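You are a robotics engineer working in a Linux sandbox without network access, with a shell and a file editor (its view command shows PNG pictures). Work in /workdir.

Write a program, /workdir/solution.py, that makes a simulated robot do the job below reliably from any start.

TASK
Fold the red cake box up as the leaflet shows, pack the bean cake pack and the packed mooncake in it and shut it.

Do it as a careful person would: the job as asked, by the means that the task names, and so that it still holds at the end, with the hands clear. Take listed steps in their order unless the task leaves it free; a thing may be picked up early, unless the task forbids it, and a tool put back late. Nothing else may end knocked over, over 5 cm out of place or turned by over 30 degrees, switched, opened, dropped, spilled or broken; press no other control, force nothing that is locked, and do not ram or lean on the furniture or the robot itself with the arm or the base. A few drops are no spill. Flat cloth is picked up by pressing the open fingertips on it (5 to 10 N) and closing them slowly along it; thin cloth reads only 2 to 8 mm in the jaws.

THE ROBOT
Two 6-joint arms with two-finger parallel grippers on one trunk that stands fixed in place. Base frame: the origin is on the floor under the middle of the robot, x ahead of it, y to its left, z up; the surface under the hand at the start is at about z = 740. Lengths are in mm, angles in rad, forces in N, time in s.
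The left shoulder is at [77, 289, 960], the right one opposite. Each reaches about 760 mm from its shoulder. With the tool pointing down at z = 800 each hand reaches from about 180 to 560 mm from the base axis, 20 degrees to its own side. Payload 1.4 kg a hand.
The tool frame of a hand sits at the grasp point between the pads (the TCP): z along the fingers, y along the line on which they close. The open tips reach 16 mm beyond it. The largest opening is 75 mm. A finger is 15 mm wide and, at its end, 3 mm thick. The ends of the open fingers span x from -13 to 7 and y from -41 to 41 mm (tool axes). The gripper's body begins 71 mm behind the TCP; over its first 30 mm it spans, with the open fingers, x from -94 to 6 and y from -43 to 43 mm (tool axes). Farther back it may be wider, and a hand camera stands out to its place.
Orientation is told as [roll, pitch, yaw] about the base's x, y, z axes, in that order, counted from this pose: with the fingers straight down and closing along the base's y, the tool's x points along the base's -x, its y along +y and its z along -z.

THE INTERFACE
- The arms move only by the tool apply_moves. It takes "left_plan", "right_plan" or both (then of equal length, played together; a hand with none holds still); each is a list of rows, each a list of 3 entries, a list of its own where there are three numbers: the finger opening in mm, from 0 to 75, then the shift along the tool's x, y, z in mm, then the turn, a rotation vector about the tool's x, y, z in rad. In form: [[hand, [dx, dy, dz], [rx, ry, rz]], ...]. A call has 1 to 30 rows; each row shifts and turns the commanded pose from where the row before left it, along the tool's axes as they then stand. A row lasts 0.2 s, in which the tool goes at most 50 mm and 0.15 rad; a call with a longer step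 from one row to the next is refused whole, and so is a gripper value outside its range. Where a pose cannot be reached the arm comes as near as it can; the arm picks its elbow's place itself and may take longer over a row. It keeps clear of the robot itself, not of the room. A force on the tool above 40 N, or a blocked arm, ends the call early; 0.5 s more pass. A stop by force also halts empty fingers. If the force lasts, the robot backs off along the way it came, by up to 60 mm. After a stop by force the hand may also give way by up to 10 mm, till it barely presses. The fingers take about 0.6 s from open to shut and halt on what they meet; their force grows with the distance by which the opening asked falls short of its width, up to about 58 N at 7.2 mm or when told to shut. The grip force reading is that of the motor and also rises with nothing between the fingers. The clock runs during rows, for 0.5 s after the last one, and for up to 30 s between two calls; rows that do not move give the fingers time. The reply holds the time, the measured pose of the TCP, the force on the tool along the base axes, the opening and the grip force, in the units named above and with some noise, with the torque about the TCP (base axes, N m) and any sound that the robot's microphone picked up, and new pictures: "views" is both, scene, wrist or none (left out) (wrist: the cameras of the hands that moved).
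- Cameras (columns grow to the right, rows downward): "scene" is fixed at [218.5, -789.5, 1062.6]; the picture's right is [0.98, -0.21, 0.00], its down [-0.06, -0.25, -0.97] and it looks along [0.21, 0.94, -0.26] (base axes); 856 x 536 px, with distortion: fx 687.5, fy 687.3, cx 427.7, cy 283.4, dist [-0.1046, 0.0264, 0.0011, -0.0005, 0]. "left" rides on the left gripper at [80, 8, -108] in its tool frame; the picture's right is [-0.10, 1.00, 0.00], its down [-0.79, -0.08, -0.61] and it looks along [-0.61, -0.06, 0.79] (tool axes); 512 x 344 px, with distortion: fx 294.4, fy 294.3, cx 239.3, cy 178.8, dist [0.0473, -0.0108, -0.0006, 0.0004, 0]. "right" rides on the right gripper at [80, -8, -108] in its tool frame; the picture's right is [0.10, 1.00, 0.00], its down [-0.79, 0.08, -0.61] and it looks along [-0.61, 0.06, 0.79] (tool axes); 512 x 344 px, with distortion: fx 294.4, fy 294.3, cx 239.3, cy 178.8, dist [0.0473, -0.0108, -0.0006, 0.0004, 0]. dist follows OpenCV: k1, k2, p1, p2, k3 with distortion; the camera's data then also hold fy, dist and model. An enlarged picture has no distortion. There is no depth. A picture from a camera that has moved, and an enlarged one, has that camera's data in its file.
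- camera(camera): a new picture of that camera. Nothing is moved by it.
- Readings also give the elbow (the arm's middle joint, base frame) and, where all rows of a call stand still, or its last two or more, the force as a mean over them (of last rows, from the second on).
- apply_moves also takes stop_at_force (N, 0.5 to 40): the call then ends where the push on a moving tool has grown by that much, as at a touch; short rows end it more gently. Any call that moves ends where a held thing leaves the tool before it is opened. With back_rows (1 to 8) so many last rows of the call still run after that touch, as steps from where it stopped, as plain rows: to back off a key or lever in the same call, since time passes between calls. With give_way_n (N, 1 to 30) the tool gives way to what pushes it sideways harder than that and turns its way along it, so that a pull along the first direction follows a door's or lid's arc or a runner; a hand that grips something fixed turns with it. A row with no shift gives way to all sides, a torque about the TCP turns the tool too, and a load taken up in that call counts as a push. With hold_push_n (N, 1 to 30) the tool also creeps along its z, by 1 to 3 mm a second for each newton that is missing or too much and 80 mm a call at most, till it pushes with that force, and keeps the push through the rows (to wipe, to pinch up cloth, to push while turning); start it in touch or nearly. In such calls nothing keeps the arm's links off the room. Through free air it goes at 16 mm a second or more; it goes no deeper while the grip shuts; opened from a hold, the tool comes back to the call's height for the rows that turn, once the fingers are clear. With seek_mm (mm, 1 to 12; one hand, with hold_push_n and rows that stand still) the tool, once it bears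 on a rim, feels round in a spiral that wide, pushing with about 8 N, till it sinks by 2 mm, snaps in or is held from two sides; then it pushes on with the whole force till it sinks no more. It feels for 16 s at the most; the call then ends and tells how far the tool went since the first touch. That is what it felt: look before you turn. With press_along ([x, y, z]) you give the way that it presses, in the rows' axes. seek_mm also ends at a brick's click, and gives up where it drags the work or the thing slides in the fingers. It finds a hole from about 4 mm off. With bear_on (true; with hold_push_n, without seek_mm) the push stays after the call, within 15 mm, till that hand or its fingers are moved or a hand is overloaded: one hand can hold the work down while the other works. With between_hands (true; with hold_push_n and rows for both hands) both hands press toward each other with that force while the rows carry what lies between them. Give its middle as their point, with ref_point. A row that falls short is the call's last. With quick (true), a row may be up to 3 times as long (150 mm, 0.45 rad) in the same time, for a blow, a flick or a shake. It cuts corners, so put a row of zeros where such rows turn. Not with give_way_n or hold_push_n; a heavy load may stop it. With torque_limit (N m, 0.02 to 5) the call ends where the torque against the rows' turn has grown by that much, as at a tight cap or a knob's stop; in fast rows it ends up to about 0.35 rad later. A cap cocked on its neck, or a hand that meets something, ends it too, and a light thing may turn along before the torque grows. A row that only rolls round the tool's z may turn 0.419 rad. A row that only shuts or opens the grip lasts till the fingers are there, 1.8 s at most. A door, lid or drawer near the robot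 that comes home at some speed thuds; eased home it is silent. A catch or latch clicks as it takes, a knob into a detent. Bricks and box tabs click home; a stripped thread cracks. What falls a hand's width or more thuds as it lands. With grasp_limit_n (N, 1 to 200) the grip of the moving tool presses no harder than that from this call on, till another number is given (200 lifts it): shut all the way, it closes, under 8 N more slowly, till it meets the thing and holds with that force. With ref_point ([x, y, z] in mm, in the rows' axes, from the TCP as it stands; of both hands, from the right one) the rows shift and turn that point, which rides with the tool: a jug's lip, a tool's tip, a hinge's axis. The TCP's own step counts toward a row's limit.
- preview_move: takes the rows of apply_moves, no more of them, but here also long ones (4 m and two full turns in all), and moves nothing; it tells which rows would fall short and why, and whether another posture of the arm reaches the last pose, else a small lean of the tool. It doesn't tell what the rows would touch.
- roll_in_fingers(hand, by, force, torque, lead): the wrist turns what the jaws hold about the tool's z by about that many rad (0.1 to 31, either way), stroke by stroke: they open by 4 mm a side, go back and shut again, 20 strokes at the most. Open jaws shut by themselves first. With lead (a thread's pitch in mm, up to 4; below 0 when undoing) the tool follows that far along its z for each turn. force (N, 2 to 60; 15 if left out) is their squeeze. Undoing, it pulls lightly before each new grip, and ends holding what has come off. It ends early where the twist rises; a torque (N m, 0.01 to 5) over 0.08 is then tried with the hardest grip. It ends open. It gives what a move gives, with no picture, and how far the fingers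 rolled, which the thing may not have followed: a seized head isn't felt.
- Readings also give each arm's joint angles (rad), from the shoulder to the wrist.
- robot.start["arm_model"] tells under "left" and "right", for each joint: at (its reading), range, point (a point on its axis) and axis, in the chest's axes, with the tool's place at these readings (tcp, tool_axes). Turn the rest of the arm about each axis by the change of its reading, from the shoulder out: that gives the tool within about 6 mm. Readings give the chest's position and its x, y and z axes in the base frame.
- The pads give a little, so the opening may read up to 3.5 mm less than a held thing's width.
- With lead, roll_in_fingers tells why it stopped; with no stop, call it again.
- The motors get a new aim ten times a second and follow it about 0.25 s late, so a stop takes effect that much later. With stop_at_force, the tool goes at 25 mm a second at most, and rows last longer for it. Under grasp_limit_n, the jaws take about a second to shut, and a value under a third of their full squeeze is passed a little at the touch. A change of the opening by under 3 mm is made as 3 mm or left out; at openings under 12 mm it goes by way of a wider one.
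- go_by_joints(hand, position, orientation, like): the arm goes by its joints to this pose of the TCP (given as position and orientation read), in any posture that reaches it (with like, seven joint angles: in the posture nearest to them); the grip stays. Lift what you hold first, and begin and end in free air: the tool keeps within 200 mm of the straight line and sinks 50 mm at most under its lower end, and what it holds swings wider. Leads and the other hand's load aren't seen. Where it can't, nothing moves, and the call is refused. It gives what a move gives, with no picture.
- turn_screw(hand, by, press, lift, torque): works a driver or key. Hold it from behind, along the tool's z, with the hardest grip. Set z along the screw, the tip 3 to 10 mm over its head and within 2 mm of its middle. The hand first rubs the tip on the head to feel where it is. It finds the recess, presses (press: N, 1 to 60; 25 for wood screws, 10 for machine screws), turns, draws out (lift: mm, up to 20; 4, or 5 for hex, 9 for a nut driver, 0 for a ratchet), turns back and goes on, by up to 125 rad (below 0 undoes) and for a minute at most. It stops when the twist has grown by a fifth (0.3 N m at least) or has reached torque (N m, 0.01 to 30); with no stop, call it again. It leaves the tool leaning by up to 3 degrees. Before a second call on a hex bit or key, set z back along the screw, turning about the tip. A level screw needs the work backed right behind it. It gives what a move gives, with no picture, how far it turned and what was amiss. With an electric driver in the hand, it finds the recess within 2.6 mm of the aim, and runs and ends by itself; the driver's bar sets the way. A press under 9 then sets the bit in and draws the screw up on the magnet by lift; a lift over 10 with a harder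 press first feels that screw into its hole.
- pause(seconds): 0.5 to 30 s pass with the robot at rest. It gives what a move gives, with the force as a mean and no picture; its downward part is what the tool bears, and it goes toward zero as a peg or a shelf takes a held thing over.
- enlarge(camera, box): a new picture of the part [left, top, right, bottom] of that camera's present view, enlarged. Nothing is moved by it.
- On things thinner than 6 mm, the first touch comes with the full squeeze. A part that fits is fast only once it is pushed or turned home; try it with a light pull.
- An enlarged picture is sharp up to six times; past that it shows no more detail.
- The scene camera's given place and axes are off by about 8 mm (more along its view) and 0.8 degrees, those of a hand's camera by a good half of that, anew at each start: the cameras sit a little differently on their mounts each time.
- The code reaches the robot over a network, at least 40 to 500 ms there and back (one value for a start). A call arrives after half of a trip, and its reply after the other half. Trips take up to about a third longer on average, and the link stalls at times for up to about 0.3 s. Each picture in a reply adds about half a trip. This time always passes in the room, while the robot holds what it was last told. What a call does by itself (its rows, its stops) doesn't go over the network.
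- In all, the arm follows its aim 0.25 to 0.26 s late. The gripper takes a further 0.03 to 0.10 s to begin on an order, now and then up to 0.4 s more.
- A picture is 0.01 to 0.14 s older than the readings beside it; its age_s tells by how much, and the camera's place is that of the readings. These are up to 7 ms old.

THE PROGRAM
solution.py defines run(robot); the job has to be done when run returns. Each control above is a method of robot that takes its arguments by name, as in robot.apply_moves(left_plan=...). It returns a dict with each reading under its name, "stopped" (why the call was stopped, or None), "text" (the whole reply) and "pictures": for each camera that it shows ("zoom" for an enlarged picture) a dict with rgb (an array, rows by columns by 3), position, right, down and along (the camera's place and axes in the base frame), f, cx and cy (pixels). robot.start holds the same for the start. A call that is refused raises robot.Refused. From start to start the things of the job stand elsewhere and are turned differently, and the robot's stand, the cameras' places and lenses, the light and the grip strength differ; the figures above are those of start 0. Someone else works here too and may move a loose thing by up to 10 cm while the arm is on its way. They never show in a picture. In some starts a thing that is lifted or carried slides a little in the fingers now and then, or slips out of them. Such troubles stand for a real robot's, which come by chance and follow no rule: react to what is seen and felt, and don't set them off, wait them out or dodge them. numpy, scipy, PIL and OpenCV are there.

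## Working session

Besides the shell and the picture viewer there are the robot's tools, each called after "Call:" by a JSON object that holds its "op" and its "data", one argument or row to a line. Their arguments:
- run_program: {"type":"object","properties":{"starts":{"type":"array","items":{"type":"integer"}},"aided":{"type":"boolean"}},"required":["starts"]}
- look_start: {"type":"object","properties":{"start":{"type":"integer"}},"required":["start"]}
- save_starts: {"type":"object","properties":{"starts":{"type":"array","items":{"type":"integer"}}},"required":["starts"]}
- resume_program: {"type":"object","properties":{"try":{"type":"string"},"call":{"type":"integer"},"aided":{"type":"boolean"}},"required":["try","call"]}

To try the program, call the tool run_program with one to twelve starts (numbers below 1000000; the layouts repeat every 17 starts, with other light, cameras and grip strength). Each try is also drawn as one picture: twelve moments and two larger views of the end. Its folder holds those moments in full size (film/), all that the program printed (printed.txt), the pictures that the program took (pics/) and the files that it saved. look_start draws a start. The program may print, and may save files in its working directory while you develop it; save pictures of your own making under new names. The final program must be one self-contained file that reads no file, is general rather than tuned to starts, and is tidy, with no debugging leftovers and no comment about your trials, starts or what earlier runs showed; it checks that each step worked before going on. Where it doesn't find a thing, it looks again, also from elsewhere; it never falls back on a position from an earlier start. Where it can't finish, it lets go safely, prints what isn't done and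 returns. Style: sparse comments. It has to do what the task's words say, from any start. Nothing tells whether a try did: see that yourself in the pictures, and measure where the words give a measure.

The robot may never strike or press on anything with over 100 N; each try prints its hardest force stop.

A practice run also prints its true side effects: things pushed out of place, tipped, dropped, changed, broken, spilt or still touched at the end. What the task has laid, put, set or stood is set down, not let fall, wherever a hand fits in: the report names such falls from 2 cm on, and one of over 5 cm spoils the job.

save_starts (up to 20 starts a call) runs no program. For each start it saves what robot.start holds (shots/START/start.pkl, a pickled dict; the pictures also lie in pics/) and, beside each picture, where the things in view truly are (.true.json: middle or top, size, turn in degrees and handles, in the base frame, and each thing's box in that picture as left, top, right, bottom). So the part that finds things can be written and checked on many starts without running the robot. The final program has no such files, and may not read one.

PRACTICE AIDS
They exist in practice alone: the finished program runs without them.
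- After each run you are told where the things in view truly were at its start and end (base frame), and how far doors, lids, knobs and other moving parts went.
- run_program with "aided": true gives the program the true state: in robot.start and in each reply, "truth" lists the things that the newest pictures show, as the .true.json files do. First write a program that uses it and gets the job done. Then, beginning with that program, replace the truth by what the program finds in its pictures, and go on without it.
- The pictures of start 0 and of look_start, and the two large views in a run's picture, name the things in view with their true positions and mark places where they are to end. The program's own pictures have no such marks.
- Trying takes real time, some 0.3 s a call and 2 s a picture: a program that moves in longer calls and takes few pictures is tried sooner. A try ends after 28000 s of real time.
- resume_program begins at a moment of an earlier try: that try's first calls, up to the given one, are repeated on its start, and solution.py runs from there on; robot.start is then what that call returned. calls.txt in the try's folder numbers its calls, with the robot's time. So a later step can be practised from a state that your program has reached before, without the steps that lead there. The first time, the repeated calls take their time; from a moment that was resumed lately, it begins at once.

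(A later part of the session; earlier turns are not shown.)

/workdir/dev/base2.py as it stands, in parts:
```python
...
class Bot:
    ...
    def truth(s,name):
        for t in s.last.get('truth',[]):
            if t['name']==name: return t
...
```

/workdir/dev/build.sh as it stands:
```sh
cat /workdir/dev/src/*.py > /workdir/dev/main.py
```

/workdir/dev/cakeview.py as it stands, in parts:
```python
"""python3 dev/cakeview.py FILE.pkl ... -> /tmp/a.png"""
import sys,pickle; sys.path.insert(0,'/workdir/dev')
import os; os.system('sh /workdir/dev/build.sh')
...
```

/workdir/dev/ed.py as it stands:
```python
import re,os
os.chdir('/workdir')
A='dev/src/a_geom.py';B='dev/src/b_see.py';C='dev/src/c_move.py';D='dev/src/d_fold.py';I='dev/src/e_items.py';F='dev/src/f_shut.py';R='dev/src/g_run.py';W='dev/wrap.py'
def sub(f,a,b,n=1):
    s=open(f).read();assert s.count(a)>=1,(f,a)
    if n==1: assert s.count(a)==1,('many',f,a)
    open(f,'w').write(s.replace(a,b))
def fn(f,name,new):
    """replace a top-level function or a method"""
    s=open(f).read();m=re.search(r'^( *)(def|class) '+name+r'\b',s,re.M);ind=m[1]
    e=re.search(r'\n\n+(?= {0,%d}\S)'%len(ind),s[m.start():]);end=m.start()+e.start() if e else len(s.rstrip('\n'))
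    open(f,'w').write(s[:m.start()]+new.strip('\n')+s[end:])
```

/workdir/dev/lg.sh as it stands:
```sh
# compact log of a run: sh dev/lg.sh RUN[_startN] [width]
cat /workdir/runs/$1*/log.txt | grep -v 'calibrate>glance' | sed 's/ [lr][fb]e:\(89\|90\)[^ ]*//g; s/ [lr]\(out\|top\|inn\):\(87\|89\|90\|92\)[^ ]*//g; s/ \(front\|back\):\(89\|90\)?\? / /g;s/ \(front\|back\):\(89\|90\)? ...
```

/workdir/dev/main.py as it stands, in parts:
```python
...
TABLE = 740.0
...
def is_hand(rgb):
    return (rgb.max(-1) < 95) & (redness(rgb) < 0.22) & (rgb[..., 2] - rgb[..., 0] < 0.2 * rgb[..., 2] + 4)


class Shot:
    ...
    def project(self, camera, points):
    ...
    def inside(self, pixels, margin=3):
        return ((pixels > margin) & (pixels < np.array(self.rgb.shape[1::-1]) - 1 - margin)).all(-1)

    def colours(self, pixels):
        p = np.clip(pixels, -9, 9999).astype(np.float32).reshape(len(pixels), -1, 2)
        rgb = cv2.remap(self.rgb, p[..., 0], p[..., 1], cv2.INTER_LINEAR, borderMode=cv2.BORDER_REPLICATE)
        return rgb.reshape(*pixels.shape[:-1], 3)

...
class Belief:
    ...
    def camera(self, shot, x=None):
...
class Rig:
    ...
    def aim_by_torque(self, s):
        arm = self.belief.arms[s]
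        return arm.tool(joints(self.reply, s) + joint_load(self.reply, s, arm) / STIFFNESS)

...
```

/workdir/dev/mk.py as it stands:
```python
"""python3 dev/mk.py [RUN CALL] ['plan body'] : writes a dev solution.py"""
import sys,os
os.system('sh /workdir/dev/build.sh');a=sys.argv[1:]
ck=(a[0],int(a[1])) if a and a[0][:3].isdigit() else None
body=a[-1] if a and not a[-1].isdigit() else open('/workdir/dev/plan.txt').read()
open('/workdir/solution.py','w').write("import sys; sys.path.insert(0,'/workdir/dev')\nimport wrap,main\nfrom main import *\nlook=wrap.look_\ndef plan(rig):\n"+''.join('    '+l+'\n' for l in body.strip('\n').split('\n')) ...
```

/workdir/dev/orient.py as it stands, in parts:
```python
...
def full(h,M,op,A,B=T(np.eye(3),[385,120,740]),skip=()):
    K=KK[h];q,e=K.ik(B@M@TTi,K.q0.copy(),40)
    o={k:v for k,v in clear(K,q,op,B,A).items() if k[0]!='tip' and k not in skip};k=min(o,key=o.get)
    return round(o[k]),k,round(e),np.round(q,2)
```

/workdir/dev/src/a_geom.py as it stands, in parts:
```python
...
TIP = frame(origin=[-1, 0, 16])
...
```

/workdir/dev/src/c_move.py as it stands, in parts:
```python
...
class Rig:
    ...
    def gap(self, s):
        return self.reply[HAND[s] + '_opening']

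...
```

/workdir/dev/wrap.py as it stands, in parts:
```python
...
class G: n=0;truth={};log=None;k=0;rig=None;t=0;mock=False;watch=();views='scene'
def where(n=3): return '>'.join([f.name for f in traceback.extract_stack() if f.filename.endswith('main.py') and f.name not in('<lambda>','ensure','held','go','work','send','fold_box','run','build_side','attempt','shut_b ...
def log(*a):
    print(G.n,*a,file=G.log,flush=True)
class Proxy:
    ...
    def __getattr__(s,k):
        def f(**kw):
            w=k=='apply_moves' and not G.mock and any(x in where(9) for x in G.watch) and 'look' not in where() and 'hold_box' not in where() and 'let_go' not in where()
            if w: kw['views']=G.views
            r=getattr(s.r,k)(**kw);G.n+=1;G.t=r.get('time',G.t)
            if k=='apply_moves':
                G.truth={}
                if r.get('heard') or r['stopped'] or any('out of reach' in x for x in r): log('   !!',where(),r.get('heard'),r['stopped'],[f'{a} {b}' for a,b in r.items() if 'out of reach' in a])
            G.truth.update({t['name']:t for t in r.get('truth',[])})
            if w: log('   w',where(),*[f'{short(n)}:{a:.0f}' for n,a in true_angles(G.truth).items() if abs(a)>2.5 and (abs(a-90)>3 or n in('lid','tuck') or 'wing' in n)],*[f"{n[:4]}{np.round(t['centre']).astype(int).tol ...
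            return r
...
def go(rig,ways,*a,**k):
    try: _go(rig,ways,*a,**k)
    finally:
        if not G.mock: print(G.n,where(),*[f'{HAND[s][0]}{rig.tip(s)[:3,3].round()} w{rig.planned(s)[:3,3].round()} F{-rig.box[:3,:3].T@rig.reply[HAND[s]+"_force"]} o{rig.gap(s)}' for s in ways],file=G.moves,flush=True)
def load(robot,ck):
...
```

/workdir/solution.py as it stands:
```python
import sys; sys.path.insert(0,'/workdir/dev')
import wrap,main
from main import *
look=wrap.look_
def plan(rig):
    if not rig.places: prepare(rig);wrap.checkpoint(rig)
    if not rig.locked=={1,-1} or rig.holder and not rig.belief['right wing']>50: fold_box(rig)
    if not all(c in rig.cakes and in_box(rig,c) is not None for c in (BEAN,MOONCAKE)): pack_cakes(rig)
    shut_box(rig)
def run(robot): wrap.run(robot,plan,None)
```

View /workdir/runs/093_start13/film.png

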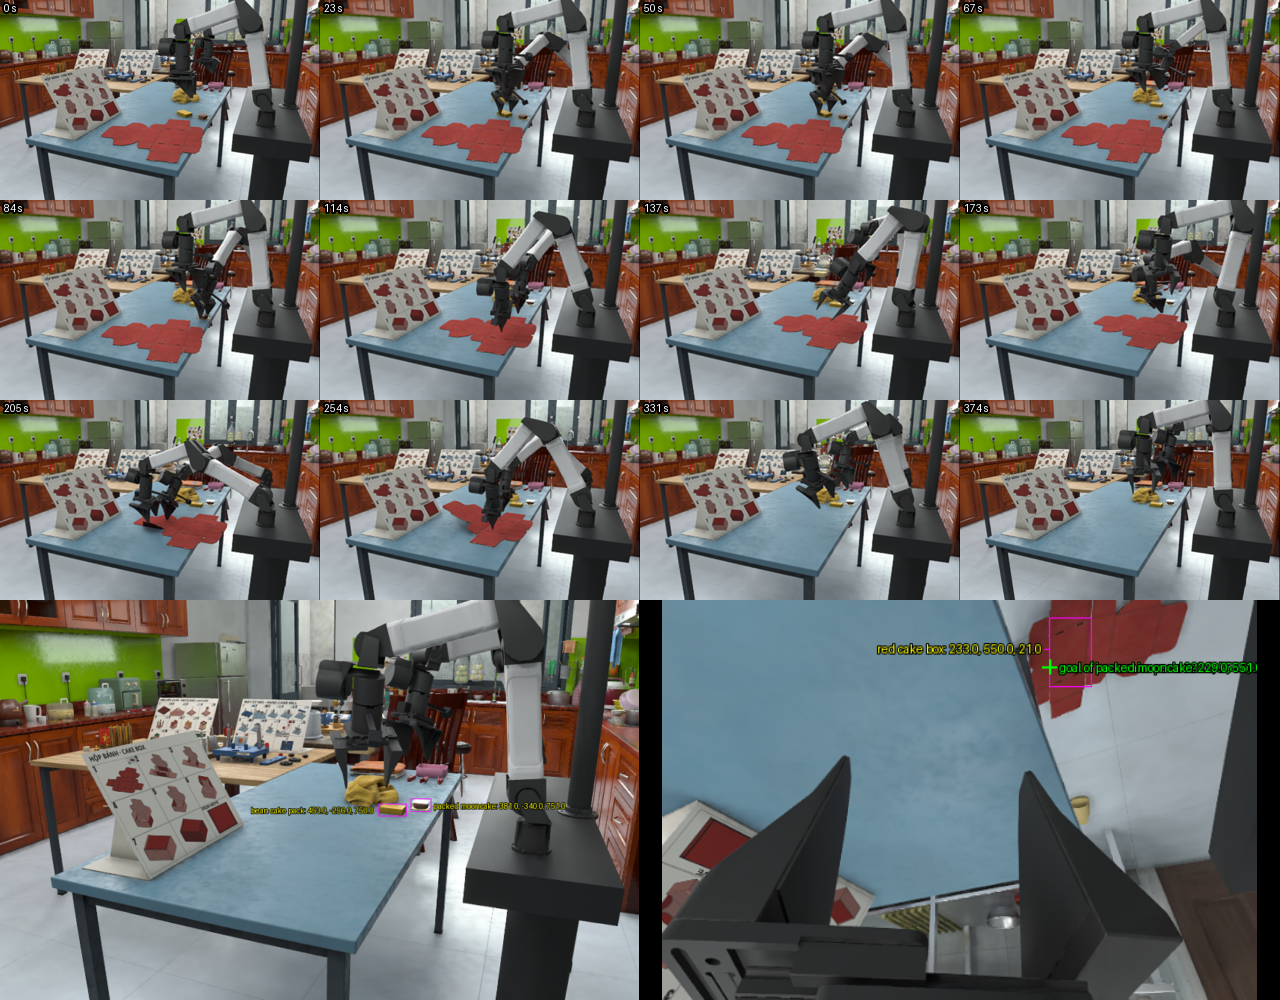

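```bash
cd /workdir; grep -E '^(15[2-7]) ' runs/093_start13/moves.txt | cut -c1-220; echo; grep -E '^(15[4-6]|17[3-7]) ' runs/093_start2/moves.txt | cut -c1-220; cat > /tmp/t.py <<'E'
import sys,pickle,glob; sys.path.insert(0,'/workdir/dev')
from main import *
import json
T=[]
for run in ('093_start2','093_start13','093_start8','093_start14','092_start15'):
    d=pickle.load(open(sorted(glob.glob(f'/workdir/runs/{run}/see_*'))[0],'rb'));b=pickle.load(open(f'/workdir/runs/{run}/belief0.pkl','rb'));b.x=d['post']
    grid=np.dstack([*np.mgrid[850:50:-3,650:-550:-3],np.full((267,400),TABLE)]);L=[]
    for s in d['shots']:
        s.rgb=cv2.imdecode(s.rgb,1).astype(np.float32);p=s.project(b.camera(s)[0],grid);c=s.colours(p);c[~s.inside(p)|is_hand(c)]=np.nan;L.append(c)
    im=np.nan_to_num(np.nanmedian(L,0)).astype(np.uint8)
    for x in range(100,900,100): cv2.line(im,(0,(850-x)//3),(8,(850-x)//3),(255,255,0));cv2.putText(im,str(x),(10,(850-x)//3+3),0,.3,(255,255,0))
    for y in range(-400,700,200): cv2.putText(im,str(y),((650-y)//3-8,262),0,.3,(255,255,0))
    T.append(im)
T.append(0*T[0]);cv2.imwrite('/tmp/a.png',np.vstack([np.hstack(T[:3]),np.hstack(T[3:])])[...,::-1])
E
python3 /tmp/t.py 2>/dev/null
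```

```text
152 bend_front r[-109.  -39.   47.] w[-106.  -36.   50.] F[ 2.4  2.  -0.8] o0.0 l[151. 170.   7.] w[152. 171.   7.] F[-2.7 -1.4  0.8] o0.0
153 bend_front>press_on r[-105.  -34.    9.] w[-105.  -35.    5.] F[ -0.3   1.4 -16.1] o0.0 l[159.  72.   5.] w[151.  58.   7.] F[-6.2 -3.4  2.2] o0.0
154 bend_front l[-18.  59. 194.] w[-14.  59. 195.] F[-4.  -0.6 -0.7] o0.0
155 bend_front l[125.  54.  97.] w[128.  58.  96.] F[ 2.1  0.1 -1.7] o0.0
156 bend_front r[-104.  -36.   67.] w[-105.  -35.   70.] F[0. 0. 1.] o0.0 l[153. 170.  10.] w[152. 170.   8.] F[ 4.7  3.  -0.5] o0.0
157 bend_front l[ 92. 199. 130.] w[ 88. 200. 129.] F[1.7 1.2 1. ] o0.0

154 bend_front r[-108.  -39.   45.] w[-105.  -36.   50.] F[ 1.8  2.3 -0.5] o0.0 l[151. 170.   7.] w[149. 170.   6.] F[ 2.7  1.2 -2.1] o0.0
155 bend_front>press_on r[-106.  -36.    8.] w[-105.  -35.    5.] F[  0.5   2.1 -18.6] o0.0 l[160.  69.   4.] w[151.  58.   6.] F[-4.5 -3.3  2.9] o0.0
156 bend_front l[ 62.  63. 181.] w[ 62.  63. 180.] F[ 0.7 -0.1 -0.9] o0.0
173 bend_front r[-92. -34.  55.] w[-105.  -36.   50.] F[-0.7 -1.1  0.2] o0.0 l[139. 167.   3.] w[150. 170.   6.] F[-1.8 -0.2 -0.8] o0.0
174 bend_front>press_on r[-92. -37.   7.] w[-105.  -35.    5.] F[ -0.7   0.5 -12.5] o0.0 l[157.  71.   4.] w[151.  58.   6.] F[-3.7 -4.6  0.5] o0.0
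175 bend_front l[-24.  57. 201.] w[-22.  58. 200.] F[-2.7 -0.5  0.8] o0.0
176 bend_front l[121.  57.  92.] w[128.  58.  91.] F[ 2.5 -0.5 -1.2] o0.0
177 bend_front r[-96. -31.  78.] w[-105.  -35.   70.] F[ 0.4 -0.5  1.5] o0.0 l[143. 167.   2.] w[151. 170.   5.] F[ 4.7  3.5 -2. ] o0.0
```

View /tmp/a.png

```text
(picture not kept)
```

```bash
cd /workdir; sh dev/lg.sh 093_start8 165 | tail -49 | head -14;echo ...; sh dev/lg.sh 093_start8 165 | tail -14; echo; sh dev/lg.sh 093_start14 185 | tail -30
```

```text
121 bend_wing lr  403/412 [237 138  -0] d[-8 -3 -0] lwin:21 1s
123 bend_back>glance l  75/90 [237 138  -0] d[-8 -3 -0] lwin:21
131 bend_back lr  349/395 [246 143  -8] d[-7 -1 -1] back:24 lwin:27 7s
137 drag_blank>shove lr  470/536 [321 135   0] d[-7 -2  0] back:21? lwin:26
142 drag_blank>shove lr  448/524 [359 135   2] d[-7 -1  0] back:24? lwin:27
151 bend_front lr  384/420 [364 122  -6] d[-7 -1  0] front:23 back:26? lwin:27? 2s
167 raise_front lr  467/537 [368 124  -9] d[-7 -0  0] front:88 back:27? lfe:-36 lwin:27? rfe:-35 3s
172 drag_blank>shove lr  414/507 [368 132  -1] d[-8 -1 -0] front:88 back:26? lfe:-36 lwin:27 rfe:-36 1s
188 raise_back lr  399/443 [366 130  -0] d[-7 -3 -0] front:83? back:87? lfe:-36 lbe:-19 lwin:25 rfe:-36 rbe:-20? 11s
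194 carry_box>hold_box lr  283/322 [365 129  -1] d[-9 -4  0] back:87 lfe:-36 lbe:-19 lwin:25 rfe:-36 rbe:-19? 1s
198 carry_box lr  287/319 [399 117  -0] d[-9 -2 -0] back:86 lfe:-36 lbe:-19 lwin:25 rfe:-36 rbe:-19?
204 fold_ear lr  269/308 [399 118  -0] d[-9 -1 -0] back:74 lfe:-36 lbe:-19 lwin:25 rfe:-36 rbe:87(82) 3s
205    !! fold_ear None None ["right hand out of reach, approached as far as the arm can row 16 (row 16: the arm would meet the robot's body; short by 25.0 mm and 0.
216 look lr  373/412 [395 119   0] d[-8 -2  0] front:85? back:74? lfe:-36 lbe:-19 lwin:25 rfe:-34 rbe:86(82) 2s
...
344 bend_side lr  287/385 [407 102  -3] d[-9 -4 -0] front:91 lfe:84 lbe:84 lwin:4 linn:22~4? 3s
348 carry_box lr  288/357 [397 115   2] d[-11  -4  -0] lfe:84 lbe:84 lwin:4 linn:22~4?
355    !! roll_side click, click stopped in row 6 (left hand): the held thing left the tool; the commanded pose is now the measured one []
368 roll_side lr  276/371 [399 116   2] d[-9 -4  0] lwin:3? 1s
372 carry_box lr  264/382 [397  67   1] d[-8 -1 -0] lwin:3? 2s
378 let_go lr  403/528 [397  68   0] d[-7  0 -1] lwin:3
380 locate bean ['0.99'] [ 465. -253.    0.] box[  66. -322.   -0.] d[-10.  -1.] 0 
384 pack>take>astray bean ['0.96'] [ 465. -252.   -1.] box[  65. -321.   -1.] d[-10.  -0.] -1 
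386 pack>take>astray bean ['0.93'] [ 463. -252.    0.] box[  64. -321.   -0.] d[-12.  -0.] 0 
399 locate bean ['0.90'] [402.  78.   1.] box[ 6. 10.  1.] d[-5. -1.] 0 
404 pack_cakes>make_room>locate bean ['0.94'] [405. 104.  -5.] box[ 8. 36. -5.] d[-6. -1.] -1 
409 pack_cakes>make_room>locate bean ['0.89'] [409. 103.  -5.] box[12. 35. -5.] d[-3. -2.] -2 
414 pack_cakes>make_room>locate bean ['0.89'] [408. 104.  -5.] box[12. 36. -5.] d[-4. -1.] -2 
419 pack_cakes>make_room>locate bean ['0.89'] [408. 106.  -4.] box[11. 38. -4.] d[-5.  1.] -1 

66 drag_blank>shove lr  478/495 [277 137   0] d[-11   6   1]
108 bend_wing>lift_edge>glance l  67/79 [277 136   0] d[-12   5   1]
111    !! bend_wing>lift_edge None None ['left hand out of reach, approached as far as the arm can row 7 (row 7: the arm would meet the other arm; short by 6.0 mm and 0.0 rad)']
114    !! back_off None None ['left hand out of reach, approached as far as the arm can row 1 (row 1: the arm would meet the other arm; short by 26.0 mm and 0.052 rad)']
122 look lr  505/520 [279 134   0] d[-11   3   1]
126 bend_wing>lift_edge>glance l  67/76 [279 135   0] d[-11   4   1]
134 bend_wing lr  505/522 [280 134  -0] d[-10   3   1] lwin:22? 1s
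136 bend_back>glance l  76/89 [280 134  -0] d[-10   3   1] lwin:23
144 bend_back lr  496/538 [289 134  -8] d[-9  4  2] back:21? lwin:26? 3s
150 drag_blank>shove lr  504/574 [374 137   0] d[-8  7  1] back:19? lwin:26 2s
159 bend_front lr  537/567 [380 121  -8] d[-9  6  1] front:23 back:19? lwin:26? 2s
164 drag_blank>shove lr  494/564 [372 137   1] d[-9  7  1] front:23 back:18? lwin:26 1s
178 raise_front lr  537/695 [379 138  -4] d[-9  6  1] front:84 back:18? lfe:-17 lwin:26? rfe:-17 5s
195 raise_back lr  441/508 [377 139  -3] d[-10   6   2] front:78? back:87? lfe:-17 lbe:-18? lwin:22 rfe:-17 rbe:-18 12s
201 carry_box>hold_box lr  393/430 [383 140  -4] d[-11   7   1] front:88 back:86 tuck:4~5? lfe:-17 lbe:-18 lwin:22 rfe:-17 rbe:-18? 4s
205 carry_box lr  378/435 [396 115  -0] d[-9  5  1] back:86(82) lid:-5(0) tuck:5~4? lfe:-17 lbe:-18 lwin:22 rfe:-17 rbe:-18? 3s
211 fold_ear lr  359/429 [397 119   0] d[-8  9  1] back:77(73) lid:-5(0) tuck:5~4? lfe:-17 lbe:-18 lwin:22 rfe:-17 rbe:83(79) 3s
217 fold_ear lr  367/418 [395 118   0] d[-10   8   1] back:76(73) lid:-5(0) tuck:5~3? lfe:-17 lbe:-18 lwin:22 rfe:92~2(89) rbe:83(79) 2s
220 bend_side>lift_edge>glance r  57/91 [395 119   0] d[-10   9   1] back:76(73) lid:-5? tuck:5~3? lfe:-17 lbe:-18 lwin:22? rfe:92~2(89) rbe:82(79)
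227 bend_side lr  362/417 [395 119   0] d[-10   9   1] back:76(73) lid:-5(0) tuck:5~3? lfe:-16 lbe:-18 lwin:22 rfe:92(89) rbe:82(79) rinn:24~4? 1s
233 nudge_back lr  375/420 [395 118   0] d[-10   8   1] tuck:5~2? lfe:-16 lbe:-18 lwin:22 rfe:91 rbe:82(79) rinn:24~3? 1s
252 roll_side lr  337/383 [398 118   1] d[-9  8  1] lid:-3(0) tuck:5? lfe:-16 lbe:-18 lwin:22 rfe:91 rbe:82(85) rout:49? rtop:54~11? rinn:55~11(70) 5s
262    !! roll_side None stopped in row 9 (right hand): the force on the tool passed its limit at 42 N (the readings are from after the stop); the commanded pose is now the measured one
273 look lr  592/694 [397 121   0] d[-10   9   1] front:85? tuck:5(1) lfe:-17 lbe:-18? lwin:22 rfe:92 rbe:82(88) rout:50 rtop:57~7(38) rinn:52~8(70) 7s
279 hold_box lr  322/376 [396 119  -0] d[-9  7  2] back:88 tuck:5? lfe:-17 lbe:-18 lwin:21 rfe:92 rbe:82(88) rout:50? rtop:55~7? rinn:55~7(69) 2s
289    !! roll_side None stopped in row 8 (right hand): the force on the tool passed its limit at 41 N (the readings are from after the stop); the commanded pose is now the measured one
300 look lr  605/704 [396 126  -1] d[-10   7   1] front:85? tuck:5(1) lfe:-18 lbe:-18? lwin:21 rfe:92 rbe:82(88) rout:51 rtop:56~6(38) rinn:54~6(70) 5s
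306 hold_box lr  322/378 [395 124  -1] d[-9  6  1] back:88 tuck:5? lfe:-18 lbe:-18 lwin:21 rfe:91 rbe:82(88) rout:51? rtop:55~6? rinn:54~6(69) 1s
316    !! roll_side None stopped in row 8 (right hand): the force on the tool passed its limit at 42 N (the readings are from after the stop); the commanded pose is now the measured one
327 look lr  493/671 [397 134  -1] d[-9  8  1] front:85? back:88? tuck:5(1) lfe:-18 lbe:-18? lwin:21 rfe:92 rbe:82(88) rout:50 rtop:55~6(31) rinn:54~6(70) 6s
```

```bash
cd /workdir && f(){ awk -v a=$2 -v b=$3 '$1>=a&&$1<=b' runs/$1/moves.txt | sed 's/\. */ /g; s/\[ */[/g; s/ \]/]/g' | sed -E 's/F\[ *(-?[0-9]+) ([0-9]) +(-?[0-9]+) ([0-9]) +(-?[0-9]+) ([0-9])\]/F[\1.\2 \3.\4 \5.\6]/g' | cut -c1-${4:-170}; }; cat > dev/mv.py <<'E'
"""python3 dev/mv.py RUN FROM TO [hand] : compact moves"""
import sys,re,glob
a,b=map(int,sys.argv[2:4]);h=sys.argv[4] if len(sys.argv)>4 else 'lr'
for l in open(glob.glob(f'/workdir/runs/{sys.argv[1]}*/moves.txt')[0]):
    n,w=l.split()[:2]
    if a<=int(n)<=b:
        o=[]
        for m in re.finditer(r'([lr])\[(.*?)\] w\[(.*?)\] F\[(.*?)\] o(\S+)',l):
            p,q,F=[[float(x) for x in m[k].split()] for k in(2,3,4)];j=lambda v:','.join(f'{x:.0f}' for x in v)
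            if m[1] in h: o.append(f'{m[1]} {j(q)} d {j(x-y for x,y in zip(p,q))} F {j(F)} o{float(m[5]):.0f}')
        if o: print(n,w.split('>')[-1],' | '.join(o))
E
python3 dev/mv.py 093_start14 234 262 r; echo good; python3 dev/mv.py 092 199 214 r; echo; python3 dev/mv.py 093_start14 107 114;  python3 dev/mv.py 093_start8 400 409 r
```

```text
234 roll_side r -22,-245,15 d -4,-2,0 F 1,-0,-2 o0
235 roll_side r -22,-143,69 d -3,2,0 F -1,2,1 o52
236 roll_side r -22,-89,64 d -5,-1,-8 F -0,3,-7 o52
237 roll_side r -22,-90,54 d -9,-4,-17 F -0,-1,-3 o53
238 roll_side r -22,-94,46 d -10,-5,-14 F -0,-2,-4 o48
239 roll_side r -22,-77,32 d -10,-12,-10 F 3,2,-2 o47
240 roll_side r -22,-86,23 d -4,0,1 F -2,-5,2 o15
241 roll_side r -22,-85,24 d -3,1,0 F -1,-3,-1 o8
243 roll_side r -22,-85,10 d -5,1,-2 F -0,-2,-18 o10
244 roll_side r -22,-85,14 d -4,1,-6 F 0,-2,4 o9
246 roll_side r -10,-81,90 d -4,1,-4 F -0,-2,1 o0
247 roll_side r -10,-81,74 d -2,3,3 F -2,-2,-8 o0
248 roll_side r -10,-81,74 d -6,26,-10 F -2,-4,-18 o0
249 roll_side r -10,-90,114 d -8,3,-3 F 1,-0,1 o0
250 look r -70,-187,213 d 0,1,0 F 0,0,0 o75
253 roll_side r -22,-245,15 d -6,-2,-1 F 0,-1,-1 o0
254 roll_side r -22,-143,69 d -4,7,0 F 1,2,0 o52
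255 roll_side r -22,-89,64 d -4,-22,-4 F 1,8,-16 o52
256 roll_side r -22,-90,54 d -4,-18,7 F 3,8,-18 o52
257 roll_side r -22,-94,46 d -4,-11,18 F 4,7,-21 o50
258 roll_side r -22,-77,32 d -1,-14,43 F 3,5,-18 o45
259 roll_side r -22,-86,23 d 1,7,50 F 2,-1,-14 o14
260 roll_side r -22,-85,24 d 1,12,47 F 4,2,-16 o0
262 roll_side r -23,-74,73 d 0,0,1 F 0,0,-2 o0
good
199 roll_side r -22,-244,15 d 1,-1,-3 F -1,-1,-1 o0
200 roll_side r -22,-143,69 d -2,2,0 F 1,2,2 o52
201 roll_side r -22,-89,64 d -2,1,-7 F 1,1,-5 o52
202 roll_side r -22,-90,54 d -6,-2,-14 F 1,0,-6 o52
203 roll_side r -22,-95,46 d -8,-1,-11 F 0,-4,-5 o47
204 roll_side r -21,-77,33 d -5,-9,-5 F 3,2,-1 o47
206 roll_side r -22,-86,23 d 2,2,7 F -2,-3,1 o15
207 roll_side r -22,-85,24 d 2,2,7 F -2,-3,-1 o8
209 roll_side r -22,-85,10 d -1,1,-4 F 1,-2,-17 o10
210 roll_side r -22,-85,14 d 2,1,-8 F -1,-2,5 o9
212 roll_side r -10,-80,90 d -1,-1,4 F 0,1,0 o0
213 roll_side r -10,-80,74 d -2,-1,-2 F 2,3,-4 o0
214 roll_side r -10,-80,74 d -5,-3,-7 F -0,-0,-22 o0

107 lift_edge l 198,105,19 d 7,-8,8 F -1,0,-0 o75
109 lift_edge l 198,104,5 d 2,-8,2 F 1,-1,-2 o75
110 lift_edge l 198,93,7 d -3,-47,7 F -0,-1,-0 o75 | r 175,-45,5 d -16,-10,1 F 0,4,-21 o0
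111 lift_edge l 207,18,22 d 0,1,0 F -0,-4,1 o75 | r 156,-57,1 d 2,1,4 F 3,6,-20 o0
114 back_off l 207,16,21 d 0,1,0 F -1,-3,-1 o75
400 make_room r 6,-26,10 d -1,-5,-1 F 2,2,-1 o0
401 make_room r 6,6,13 d -3,-3,-7 F -3,-4,0 o0
402 make_room r -20,6,105 d -2,-3,-8 F -1,1,2 o0
403 look_down r -110,-0,147 d 0,-2,-4 F -1,-1,-1 o74
405 make_room r 9,-3,10 d -3,-9,-6 F 2,4,-2 o0
406 make_room r 8,0,13 d -1,-4,-5 F -2,-2,0 o0
407 make_room r -17,-0,105 d -2,-4,-7 F -1,0,1 o0
408 look_down r -110,25,147 d 1,-5,-4 F 0,2,1 o75
```

```bash
cd /workdir && python3 - <<'E'
import re,glob,numpy as np
for r in ('084_start1','092_start15','093_start2','093_start8','093_start13','093_start14'):
    D={'l':[],'r':[]};L=[]
    for l in open(f'runs/{r}/moves.txt'):
        n,w=l.split()[:2]
        for m in re.finditer(r'([lr])\[(.*?)\] w\[(.*?)\] F\[(.*?)\] o(\S+)',l):
            p,q,F=[np.array([float(x) for x in m[k].split()]) for k in(2,3,4)]
            if w.endswith('calibrate') or w.endswith('look') : D[m[1]].append(p-q)
            if w.endswith('bend_wing>lift_edge') and m[1]=='l' and len(L)<3: L.append((p-q).astype(int).tolist())
    print(r,{k:(np.mean(v,0).round(1).tolist(),np.std(v,0).round(1).tolist()) for k,v in D.items() if v},L)
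E
python3 dev/mv.py 093_start14 104 132 | cut -c1-110
```

```text
084_start1 {'l': ([0.7, 0.5, 1.4], [1.9, 0.9, 0.8]), 'r': ([1.0, -0.5, 1.5], [2.0, 1.9, 1.4])} []
092_start15 {'l': ([0.6, 0.5, 1.3], [1.4, 1.4, 1.4]), 'r': ([0.0, 0.1, 0.2], [1.5, 1.5, 2.0])} [[0, 0, 3], [-2, 0, 0], [-3, 3, 0]]
093_start2 {'l': ([-0.6, -0.4, -0.2], [2.3, 1.5, 1.4]), 'r': ([-0.6, -1.4, 2.2], [2.4, 1.0, 5.0])} [[-1, -2, 3], [0, 0, 3], [0, 4, -1]]
093_start8 {'l': ([0.4, -0.4, 0.2], [1.4, 0.8, 1.5]), 'r': ([0.2, -1.1, -0.2], [1.3, 1.9, 2.3])} [[1, 0, 1], [-1, 1, 0], [-1, 3, -1]]
093_start13 {'l': ([-0.4, -0.3, 0.3], [1.8, 1.1, 1.5]), 'r': ([-0.4, -0.1, 0.2], [1.2, 1.9, 1.3])} [[1, -1, 5], [-2, -1, 0], [-2, 5, -2]]
093_start14 {'l': ([2.7, -3.0, 2.7], [1.9, 2.4, 2.6]), 'r': ([-3.6, -4.1, -4.3], [6.0, 5.1, 5.2])} [[7, -8, 8], [2, -8, 2], [-3, -47, 7]]
104 calibrate r -70,-187,213 d -7,-5,2 F -2,-2,0 o75
105 bend_wing l 199,110,71 d 5,-5,7 F 4,-2,1 o75 | r 175,-46,50 d -14,-13,-15 F 1,1,-1 o0
106 press_on r 175,-45,5 d -17,-13,-1 F 3,2,-18 o0
107 lift_edge l 198,105,19 d 7,-8,8 F -1,0,-0 o75
109 lift_edge l 198,104,5 d 2,-8,2 F 1,-1,-2 o75
110 lift_edge l 198,93,7 d -3,-47,7 F -0,-1,-0 o75 | r 175,-45,5 d -16,-10,1 F 0,4,-21 o0
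111 lift_edge l 207,18,22 d 0,1,0 F -0,-4,1 o75 | r 156,-57,1 d 2,1,4 F 3,6,-20 o0
114 back_off l 207,16,21 d 0,1,0 F -1,-3,-1 o75
115 back_off l 191,189,118 d 3,2,2 F -3,-0,0 o75
118 back_off r 132,-96,90 d -2,0,-3 F -3,-3,2 o16
119 back_off r 131,-190,110 d -3,1,-2 F -2,-2,1 o16
120 look l -70,187,213 d 6,-1,3 F 0,1,0 o75 | r -70,-187,213 d -1,0,2 F -1,-0,-0 o75
123 bend_wing l 199,110,71 d 2,0,2 F 1,0,1 o75 | r 175,-46,50 d -4,-1,-5 F 4,2,-0 o0
124 press_on r 175,-45,5 d -5,0,0 F -2,1,-16 o0
125 lift_edge l 198,105,19 d 3,0,1 F -1,0,0 o75
127 lift_edge l 198,104,5 d -1,1,0 F 2,-0,-6 o75
128 lift_edge l 198,93,5 d -1,2,0 F 1,-8,-3 o75 | r 175,-46,5 d -6,1,0 F -0,4,-14 o0
129 lift_edge l 198,68,53 d 1,7,-2 F -2,-6,-3 o75 | r 175,-46,5 d -6,1,-1 F 1,2,-15 o0
130 lift_edge l 198,107,81 d 4,-1,2 F 1,0,0 o75 | r 175,-46,5 d -4,0,0 F 0,0,-16 o0
131 bend_wing r 175,-45,50 d -4,-1,-3 F -0,0,1 o0
132 look l -70,187,213 d 4,0,1 F -0,1,0 o75 | r -70,-187,213 d 0,-2,5 F -1,-0,0 o75
```

```bash
cd /workdir && python3 dev/mv.py 093_start14 1 104 | awk '{print $1,$2,$3,$6,$8,"|",$11,$14,$16}' | tr '\n' ';' | cut -c1-3300; echo; sed -n '1,3p' runs/093_start14/calls.txt | cut -c1-300; ls runs/093_start14 | grep -v pkl
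```

```text
1 survey l 1,2,-1 0,-0,-1 | r 0,0,0 -2,-1,0;4 survey l 1,0,2 -2,1,-0 | r -1,-1,2 -2,-0,-1;7 survey l 2,0,0 -2,0,-0 | r -2,-1,1 -1,-1,-1;10 look_down r -1,-1,-2 -0,-0,0 | l -1,2,-1 0,0,0;14 take r 0,-2,-1 0,-0,-2 |   ;16 take r -1,-2,0 0,0,-2 |   ;18 take r -6,-1,2 4,2,-14 |   ;19 take r 2,-1,2 -0,-1,1 |   ;22 carry_cake r -3,1,-3 1,0,-0 |   ;23 carry_cake r -3,1,5 5,-1,-12 |   ;24 carry_cake r -3,1,0 -1,-0,2 |   ;27 carry_cake r -1,0,1 0,-1,2 |   ;28 look_down r -1,-2,-1 2,0,0 | l -1,3,-1 3,-0,2;31 look_down r -3,-2,0 0,1,0 | l 0,3,-1 2,-1,1;37 take r 0,0,-2 -0,-0,-1 |   ;39 take r -2,-1,-2 -0,-0,-1 |   ;41 take r -7,-2,3 2,3,-14 |   ;42 take r -1,1,1 -1,-1,1 |   ;45 carry_cake r -4,-1,-2 0,-1,-0 |   ;46 carry_cake r -3,0,2 1,-1,-4 |   ;47 carry_cake r -2,-2,0 -2,2,2 |   ;50 carry_cake r 1,1,0 0,0,1 |   ;51 look_down r -1,0,0 4,-2,0 | l 2,2,0 1,-0,1;54 look l 0,0,0 -0,1,-0 | r 0,0,0 2,1,1;57 shove l 3,-8,0 0,-0,-2 | r -21,-4,-8 -1,-0,-1;58 shove l 1,-5,3 1,0,1 | r -17,-6,-6 -0,-0,1;59 look l 3,-5,2 -1,1,1 | r -8,-7,-3 0,1,2;62 shove l 6,-8,3 -0,0,-2 | r -17,-10,-3 -1,-1,-2;63 shove l 3,-5,5 0,1,2 | r -13,-13,-4 0,-0,0;64 look l 2,-5,3 0,0,1 | r -5,-9,0 0,-1,1;67 calibrate l 4,-7,5 -0,-0,-1 |   ;69 calibrate l 3,-6,5 0,-0,1 |   ;71 calibrate l 3,-3,4 3,-2,1 |   ;73 calibrate l 5,-7,7 -2,1,0 |   ;75 calibrate l 4,-4,4 -1,0,0 |   ;77 calibrate l 6,-6,7 -0,0,-1 |   ;79 calibrate l 5,-4,5 -1,1,1 |   ;81 calibrate l 1,-7,4 2,-0,-1 |   ;83 calibrate l 4,-5,4 2,-1,-1 |   ;85 calibrate l 1,-2,2 1,1,2 |   ;86 calibrate r -14,-11,-9 2,2,0 |   ;88 calibrate r -10,-10,-7 -0,0,-0 |   ;90 calibrate r -11,-11,-7 1,0,-1 |   ;92 calibrate r -14,-13,-11 0,0,-1 |   ;94 calibrate r -6,-8,-9 -3,-3,-1 |   ;96 calibrate r -14,-13,-13 3,3,0 |   ;98 calibrate r -13,-12,-6 -0,-2,1 |   ;100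 calibrate r -15,-12,-12 2,2,0 |   ;102 calibrate r -14,-14,-10 -1,-0,0 |   ;104 calibrate r -7,-5,2 -2,-2,0 |   ;

1 2.1 s apply_moves
2 2.3 s camera
3 2.6 s camera
calls.txt
film
film.png
log.txt
moves.txt
pics
printed.txt
solution.py
```

```bash
cd /workdir && cat > /tmp/e.py <<'E'
import sys; sys.path.insert(0,'/workdir/dev')
from ed import *
sub(W,"""            G.truth.update(""","""                odd={a:b for a,b in r.items() if not a.startswith(('left_','right_','chest')) and a not in('time','stopped','text','pictures','truth','heard') and 'out of reach' not in a}
                if odd: log('   ??',where(),odd)
                G.text=r['text']
            G.truth.update(""")
sub(W,"""o{rig.gap(s)}' for s in ways],file=G.moves,flush=True)""","""o{rig.gap(s)} e{(rig.aim_by_torque(s)@TIP-rig.aim[s]@TIP)[:3,3]}' for s in ways],file=G.moves,flush=True)""")
E
python3 /tmp/e.py; python3 dev/mk.py 093_start14 56 'place=rig.places[0]
grips = {s: leaning(s, clear_of_trunk(rig), 125, 3, 25, -80 - s * rig.belief.place[2]) for s in HAND}
rig.go({s: [Way(shift(M, z=70), opening=0), shift(M, z=20)] for s, M in grips.items()})
print([l for l in wrap.G.text.split(chr(10)) if not l.startswith(("left_","right_","chest","truth"))])
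print([(rig.aim_by_torque(s)@TIP-rig.aim[s]@TIP)[:3,3] for s in HAND])'
```

```text
(no output)
```

Call:
{"op": "resume_program", "data": {
  "try": "093_start14",
  "call": 56
}}

```text
start 14: the program ran to its end; ended at 88 s after 1 calls; force stops 0; side effects: none; picture: runs/094_start14/film.png
truly, at the start (base frame, mm): red cake box middle [288.0, 208.0, 741.0], turned -67.0 degrees; bean cake pack middle [301.0, -202.0, 750.0], turned 52.0 degrees; red cake box inside top [291.0, 210.0, 743.0], turned -67.0 degrees; packed mooncake middle [252.0, -75.0, 751.0], turned 11.0 degrees; red cake box right front ear middle [244.0, 68.0, 741.0], turned to -0.0 degrees (shut 90.0, open 0.0); red cake box right inner wall middle [364.0, 27.0, 741.0], turned to 0.0 degrees (shut 90.0, open 0.0); red cake box right wall top middle [349.0, 60.0, 741.0], turned to 0.0 degrees (shut 90.0, open 0.0); red cake box right outer wall middle [335.0, 95.0, 741.0], turned to 0.0 degrees (shut 90.0, open 0.0); red cake box back wall middle [376.0, 245.0, 741.0], turned to -0.0 degrees (shut 90.0, open 0.0); red cake box left back ear middle [331.0, 348.0, 741.0], turned to 0.0 degrees (shut 90.0, open 0.0); red cake box left outer wall middle [241.0, 321.0, 741.0], turned to 0.0 degrees (shut 90.0, open 0.0); red cake box front wall middle [200.0, 171.0, 741.0], turned to 0.0 degrees (shut 90.0, open 0.0); red cake box right back ear middle [418.0, 141.0, 741.0], turned to 0.0 degrees (shut 90.0, open 0.0); red cake box lid middle [463.0, 281.0, 741.0], turned to -0.0 degrees (shut 90.0, open 0.0); red cake box left wall top middle [226.0, 355.0, 741.0], turned to 0.0 degrees (shut 90.0, open 0.0); red cake box left lid wing middle [424.0, 376.0, 741.0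], turned to 0.0 degrees (shut 90.0, open 0.0)
truly, at the end (base frame, mm): red cake box middle [288.0, 208.0, 741.0], turned -67.0 degrees; bean cake pack middle [375.0, -255.0, 750.0], turned -1.0 degrees; red cake box inside top [291.0, 210.0, 743.0], turned -67.0 degrees; packed mooncake middle [483.0, -261.0, 751.0], turned -91.0 degrees; red cake box left outer wall middle [241.0, 321.0, 741.0], turned to 0.0 degrees (shut 90.0, open 0.0); red cake box right wall top middle [349.0, 60.0, 741.0], turned to 0.0 degrees (shut 90.0, open 0.0); red cake box right outer wall middle [335.0, 95.0, 741.0], turned to 0.0 degrees (shut 90.0, open 0.0); red cake box left wall top middle [226.0, 355.0, 741.0], turned to 0.0 degrees (shut 90.0, open 0.0); red cake box right inner wall middle [364.0, 27.0, 741.0], turned to 0.0 degrees (shut 90.0, open 0.0); red cake box right front ear middle [244.0, 68.0, 741.0], turned to -0.0 degrees (shut 90.0, open 0.0); red cake box left inner wall middle [212.0, 389.0, 741.0], turned to 0.0 degrees (shut 90.0, open 0.0); red cake box left back ear middle [331.0, 348.0, 741.0], turned to 0.0 degrees (shut 90.0, open 0.0); red cake box left front ear middle [157.0, 275.0, 741.0], turned to -0.0 degrees (shut 90.0, open 0.0); red cake box right back ear middle [418.0, 141.0, 741.0], turned to 0.0 degrees (shut 90.0, open 0.0); red cake box back wall middle [376.0, 245.0, 741.0], turned to -0.0 degrees (shut 90.0, open 0.0); red cake box front wall middle [200.0, 171.0, 741.0], turned to 0.0 degrees (shut 90.0, open 0.0)
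truly, parts that move: red cake box right front ear turns from 90 (shut) to 0 (open) degrees: -0 at the start, -0 to -0 on the way, -0 at the end; red cake box right inner wall turns from 90 (shut) to 0 (open) degrees: 0 at the start, 0 to 0 on the way, 0 at the end; red cake box right wall top turns from 90 (shut) to 0 (open) degrees: 0 at the start, 0 to 0 on the way, 0 at the end; red cake box right outer wall turns from 90 (shut) to 0 (open) degrees: 0 at the start, 0 to 0 on the way, 0 at the end; red cake box back wall turns from 90 (shut) to 0 (open) degrees: -0 at the start, -0 to -0 on the way, -0 at the end; red cake box left back ear turns from 90 (shut) to 0 (open) degrees: 0 at the start, 0 to 0 on the way, 0 at the end; red cake box left outer wall turns from 90 (shut) to 0 (open) degrees: 0 at the start, 0 to 0 on the way, 0 at the end; red cake box front wall turns from 90 (shut) to 0 (open) degrees: 0 at the start, 0 to 0 on the way, 0 at the end
['time: 87.8', "left joints allow a turn about the tool's z of: [0.175, -0.698]", "right joints allow a turn about the tool's z of: [2.443, -1.745]"]
[array([17.9, -1.5,  4.3]), array([-5.3, -5.7, -1.2])]
calls 57 t 87.8 real 2
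```

```bash
cd /workdir && cat runs/094_start14/moves.txt; cat runs/094_start14/log.txt; tail -3 runs/094_start14/calls.txt; sed -n '55,59p' runs/093_start14/calls.txt; grep -E '^57 ' runs/093_start14/moves.txt
```

```text
57  l[  4. 117.  25.] w[  1. 125.  25.] F[ 0.7 -0.3 -1.7] o0.0 e[17.9 -1.5  4.3] r[ -23. -130.   14.] w[  -0. -125.   23.] F[ 1.5  0.6 -1.4] o0.0 e[-5.3 -5.7 -1.2]
57    ??  {"left joints allow a turn about the tool's z of": [0.175, -0.698], "right joints allow a turn about the tool's z of": [2.443, -1.745]}
55 84.5 s camera
56 84.8 s camera
57 87.8 s apply_moves
55 84.5 s camera
56 84.8 s camera
57 88.1 s apply_moves
58 94.9 s apply_moves
59 97.5 s apply_moves
57 prepare>drag_blank>shove l[  4. 117.  25.] w[  1. 125.  25.] F[ 0.1 -0.3 -1.6] o0.0 r[ -21. -129.   15.] w[  -0. -125.   23.] F[-0.7 -0.4 -0.7] o0.0
```

```bash
cd /workdir && sed -i "s/if not a.startswith(('left_','right_','chest'))/if not a.startswith(('left_','right_','chest')) and 'allow a turn' not in a/" dev/wrap.py && python3 dev/mk.py 093_start14 56 'place=rig.places[0]
grips = {s: leaning(s, clear_of_trunk(rig), 125, 3, 25, -80 - s * rig.belief.place[2]) for s in HAND}
send=rig.send
def one(rows,**k):
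    P={HAND[s]+"_plan":rows_through([rig.aim[s]]+[r[s][0] for r in rows],[0]*len(rows)) for s in HAND}
    print(rig.robot.preview_move(**P)["text"][:600])
    for r in rows:
        send([r,r])
        print(*[f"{(read_pose(rig.reply,s)-rig.aim[s])[:3,3]} {turn_of(read_pose(rig.reply,s)[:3,:3]@rig.aim[s][:3,:3].T)/DEG} q5 {joints(rig.reply,s)[5]:.2f}" for s in HAND])
rig.send=one
rig.go({s: [Way(shift(M, z=70), opening=0), shift(M, z=20)] for s, M in grips.items()})'
```

```text
(no output)
```

Call:
{"op": "resume_program", "data": {
  "try": "093_start14",
  "call": 56
}}

```text
start 14: the program ran to its end; ended at 98 s after 12 calls; force stops 0; side effects: none; picture: runs/095_start14/film.png
truly, at the start (base frame, mm): red cake box middle [288.0, 208.0, 741.0], turned -67.0 degrees; bean cake pack middle [301.0, -202.0, 750.0], turned 52.0 degrees; red cake box inside top [291.0, 210.0, 743.0], turned -67.0 degrees; packed mooncake middle [252.0, -75.0, 751.0], turned 11.0 degrees; red cake box right front ear middle [244.0, 68.0, 741.0], turned to -0.0 degrees (shut 90.0, open 0.0); red cake box right inner wall middle [364.0, 27.0, 741.0], turned to 0.0 degrees (shut 90.0, open 0.0); red cake box right wall top middle [349.0, 60.0, 741.0], turned to 0.0 degrees (shut 90.0, open 0.0); red cake box right outer wall middle [335.0, 95.0, 741.0], turned to 0.0 degrees (shut 90.0, open 0.0); red cake box back wall middle [376.0, 245.0, 741.0], turned to -0.0 degrees (shut 90.0, open 0.0); red cake box left back ear middle [331.0, 348.0, 741.0], turned to 0.0 degrees (shut 90.0, open 0.0); red cake box left outer wall middle [241.0, 321.0, 741.0], turned to 0.0 degrees (shut 90.0, open 0.0); red cake box front wall middle [200.0, 171.0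, 741.0], turned to 0.0 degrees (shut 90.0, open 0.0); red cake box right back ear middle [418.0, 141.0, 741.0], turned to 0.0 degrees (shut 90.0, open 0.0); red cake box lid middle [463.0, 281.0, 741.0], turned to -0.0 degrees (shut 90.0, open 0.0); red cake box left wall top middle [226.0, 355.0, 741.0], turned to 0.0 degrees (shut 90.0, open 0.0); red cake box left lid wing middle [424.0, 376.0, 741.0], turned to 0.0 degrees (shut 90.0, open 0.0)
truly, at the end (base frame, mm): red cake box middle [288.0, 208.0, 741.0], turned -67.0 degrees; bean cake pack middle [375.0, -255.0, 750.0], turned -1.0 degrees; red cake box inside top [291.0, 210.0, 743.0], turned -67.0 degrees; red cake box right wall top middle [349.0, 60.0, 741.0], turned to 0.0 degrees (shut 90.0, open 0.0); red cake box left outer wall middle [241.0, 321.0, 741.0], turned to 0.0 degrees (shut 90.0, open 0.0); red cake box right outer wall middle [335.0, 95.0, 741.0], turned to 0.0 degrees (shut 90.0, open 0.0); red cake box left wall top middle [226.0, 355.0, 741.0], turned to 0.0 degrees (shut 90.0, open 0.0); red cake box right inner wall middle [364.0, 27.0, 741.0], turned to 0.0 degrees (shut 90.0, open 0.0); red cake box right front ear middle [244.0, 68.0, 741.0], turned to -0.0 degrees (shut 90.0, open 0.0); red cake box left inner wall middle [212.0, 389.0, 741.0], turned to 0.0 degrees (shut 90.0, open 0.0); red cake box left back ear middle [331.0, 348.0, 741.0], turned to 0.0 degrees (shut 90.0, open 0.0); red cake box left front ear middle [157.0, 275.0, 741.0], turned to -0.0 degrees (shut 90.0, open 0.0); red cake box right back ear middle [418.0, 141.0, 741.0], turned to 0.0 degrees (shut 90.0, open 0.0); red cake box back wall middle [376.0, 245.0, 741.0], turned to -0.0 degrees (shut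 90.0, open 0.0); red cake box front wall middle [200.0, 171.0, 741.0], turned to 0.0 degrees (shut 90.0, open 0.0); red cake box left lid wing middle [424.0, 376.0, 741.0], turned to 0.0 degrees (shut 90.0, open 0.0)
truly, parts that move: red cake box right front ear turns from 90 (shut) to 0 (open) degrees: -0 at the start, -0 to -0 on the way, -0 at the end; red cake box right inner wall turns from 90 (shut) to 0 (open) degrees: 0 at the start, 0 to 0 on the way, 0 at the end; red cake box right wall top turns from 90 (shut) to 0 (open) degrees: 0 at the start, 0 to 0 on the way, 0 at the end; red cake box right outer wall turns from 90 (shut) to 0 (open) degrees: 0 at the start, 0 to 0 on the way, 0 at the end; red cake box back wall turns from 90 (shut) to 0 (open) degrees: -0 at the start, -0 to -0 on the way, -0 at the end; red cake box left back ear turns from 90 (shut) to 0 (open) degrees: 0 at the start, 0 to 0 on the way, 0 at the end; red cake box left outer wall turns from 90 (shut) to 0 (open) degrees: 0 at the start, 0 to 0 on the way, 0 at the end; red cake box front wall turns from 90 (shut) to 0 (open) degrees: 0 at the start, 0 to 0 on the way, 0 at the end
every row is in reach
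[ 1.3 -2.9  1.9] [-0.5 -0.5  0.5] q5 -1.26 [-6.2 -9.5 -0.1] [-2.   1.4  0.7] q5 -0.49
[ 1.7 -3.1  2.3] [-0.7 -0.5  0.8] q5 -1.31 [ -6.7 -11.   -1.5] [-2.5  1.6  0.5] q5 -0.47
[ 2.4 -3.8  2.7] [-0.7 -0.3  0.7] q5 -1.37 [ -6.8 -11.2  -1.1] [-2.4  1.3  0.5] q5 -0.46
[ 3.2 -2.3  2.2] [-0.6 -0.5  0.7] q5 -1.44 [ -6.5 -10.7  -1. ] [-2.3  1.5  0.6] q5 -0.45
[ 3.9 -2.3  3.2] [-0.5 -0.4  0.8] q5 -1.51 [ -8.3 -10.9  -1.9] [-2.5  1.3  0.6] q5 -0.44
[ 4.7 -1.7  3.1] [-0.5 -0.6  0.7] q5 -1.58 [ -9.7 -12.4  -2.9] [-2.1  1.3  0.7] q5 -0.43
[ 4.7 -2.7  3.9] [-0.4 -0.4  0.8] q5 -1.65 [-10.9 -12.8  -4.9] [-2.7  1.7  0.5] q5 -0.41
[ 4.1 -3.7  3.8] [-0.3 -0.5  0.8] q5 -1.72 [-10.7 -12.7  -3.3] [-2.4  1.4  0.5] q5 -0.40
[ 3.6 -1.9  3. ] [-0.3 -0.4  0.7] q5 -1.81 [-13.3 -16.3  -6.5] [-2.9  1.7  0.4] q5 -0.38
[ 5.7 -3.2  4.3] [-0.4 -0.9  0.2] q5 -1.81 [-11.7 -12.4  -3.5] [-2.   1.2  0.4] q5 -0.38
[ 7.7 -4.4  5.1] [-0.4 -1.2 -0.1] q5 -1.81 [-11.9 -12.3  -3.8] [-2.2  1.3  0.5] q5 -0.38
calls 68 t 97.5 real 9
```

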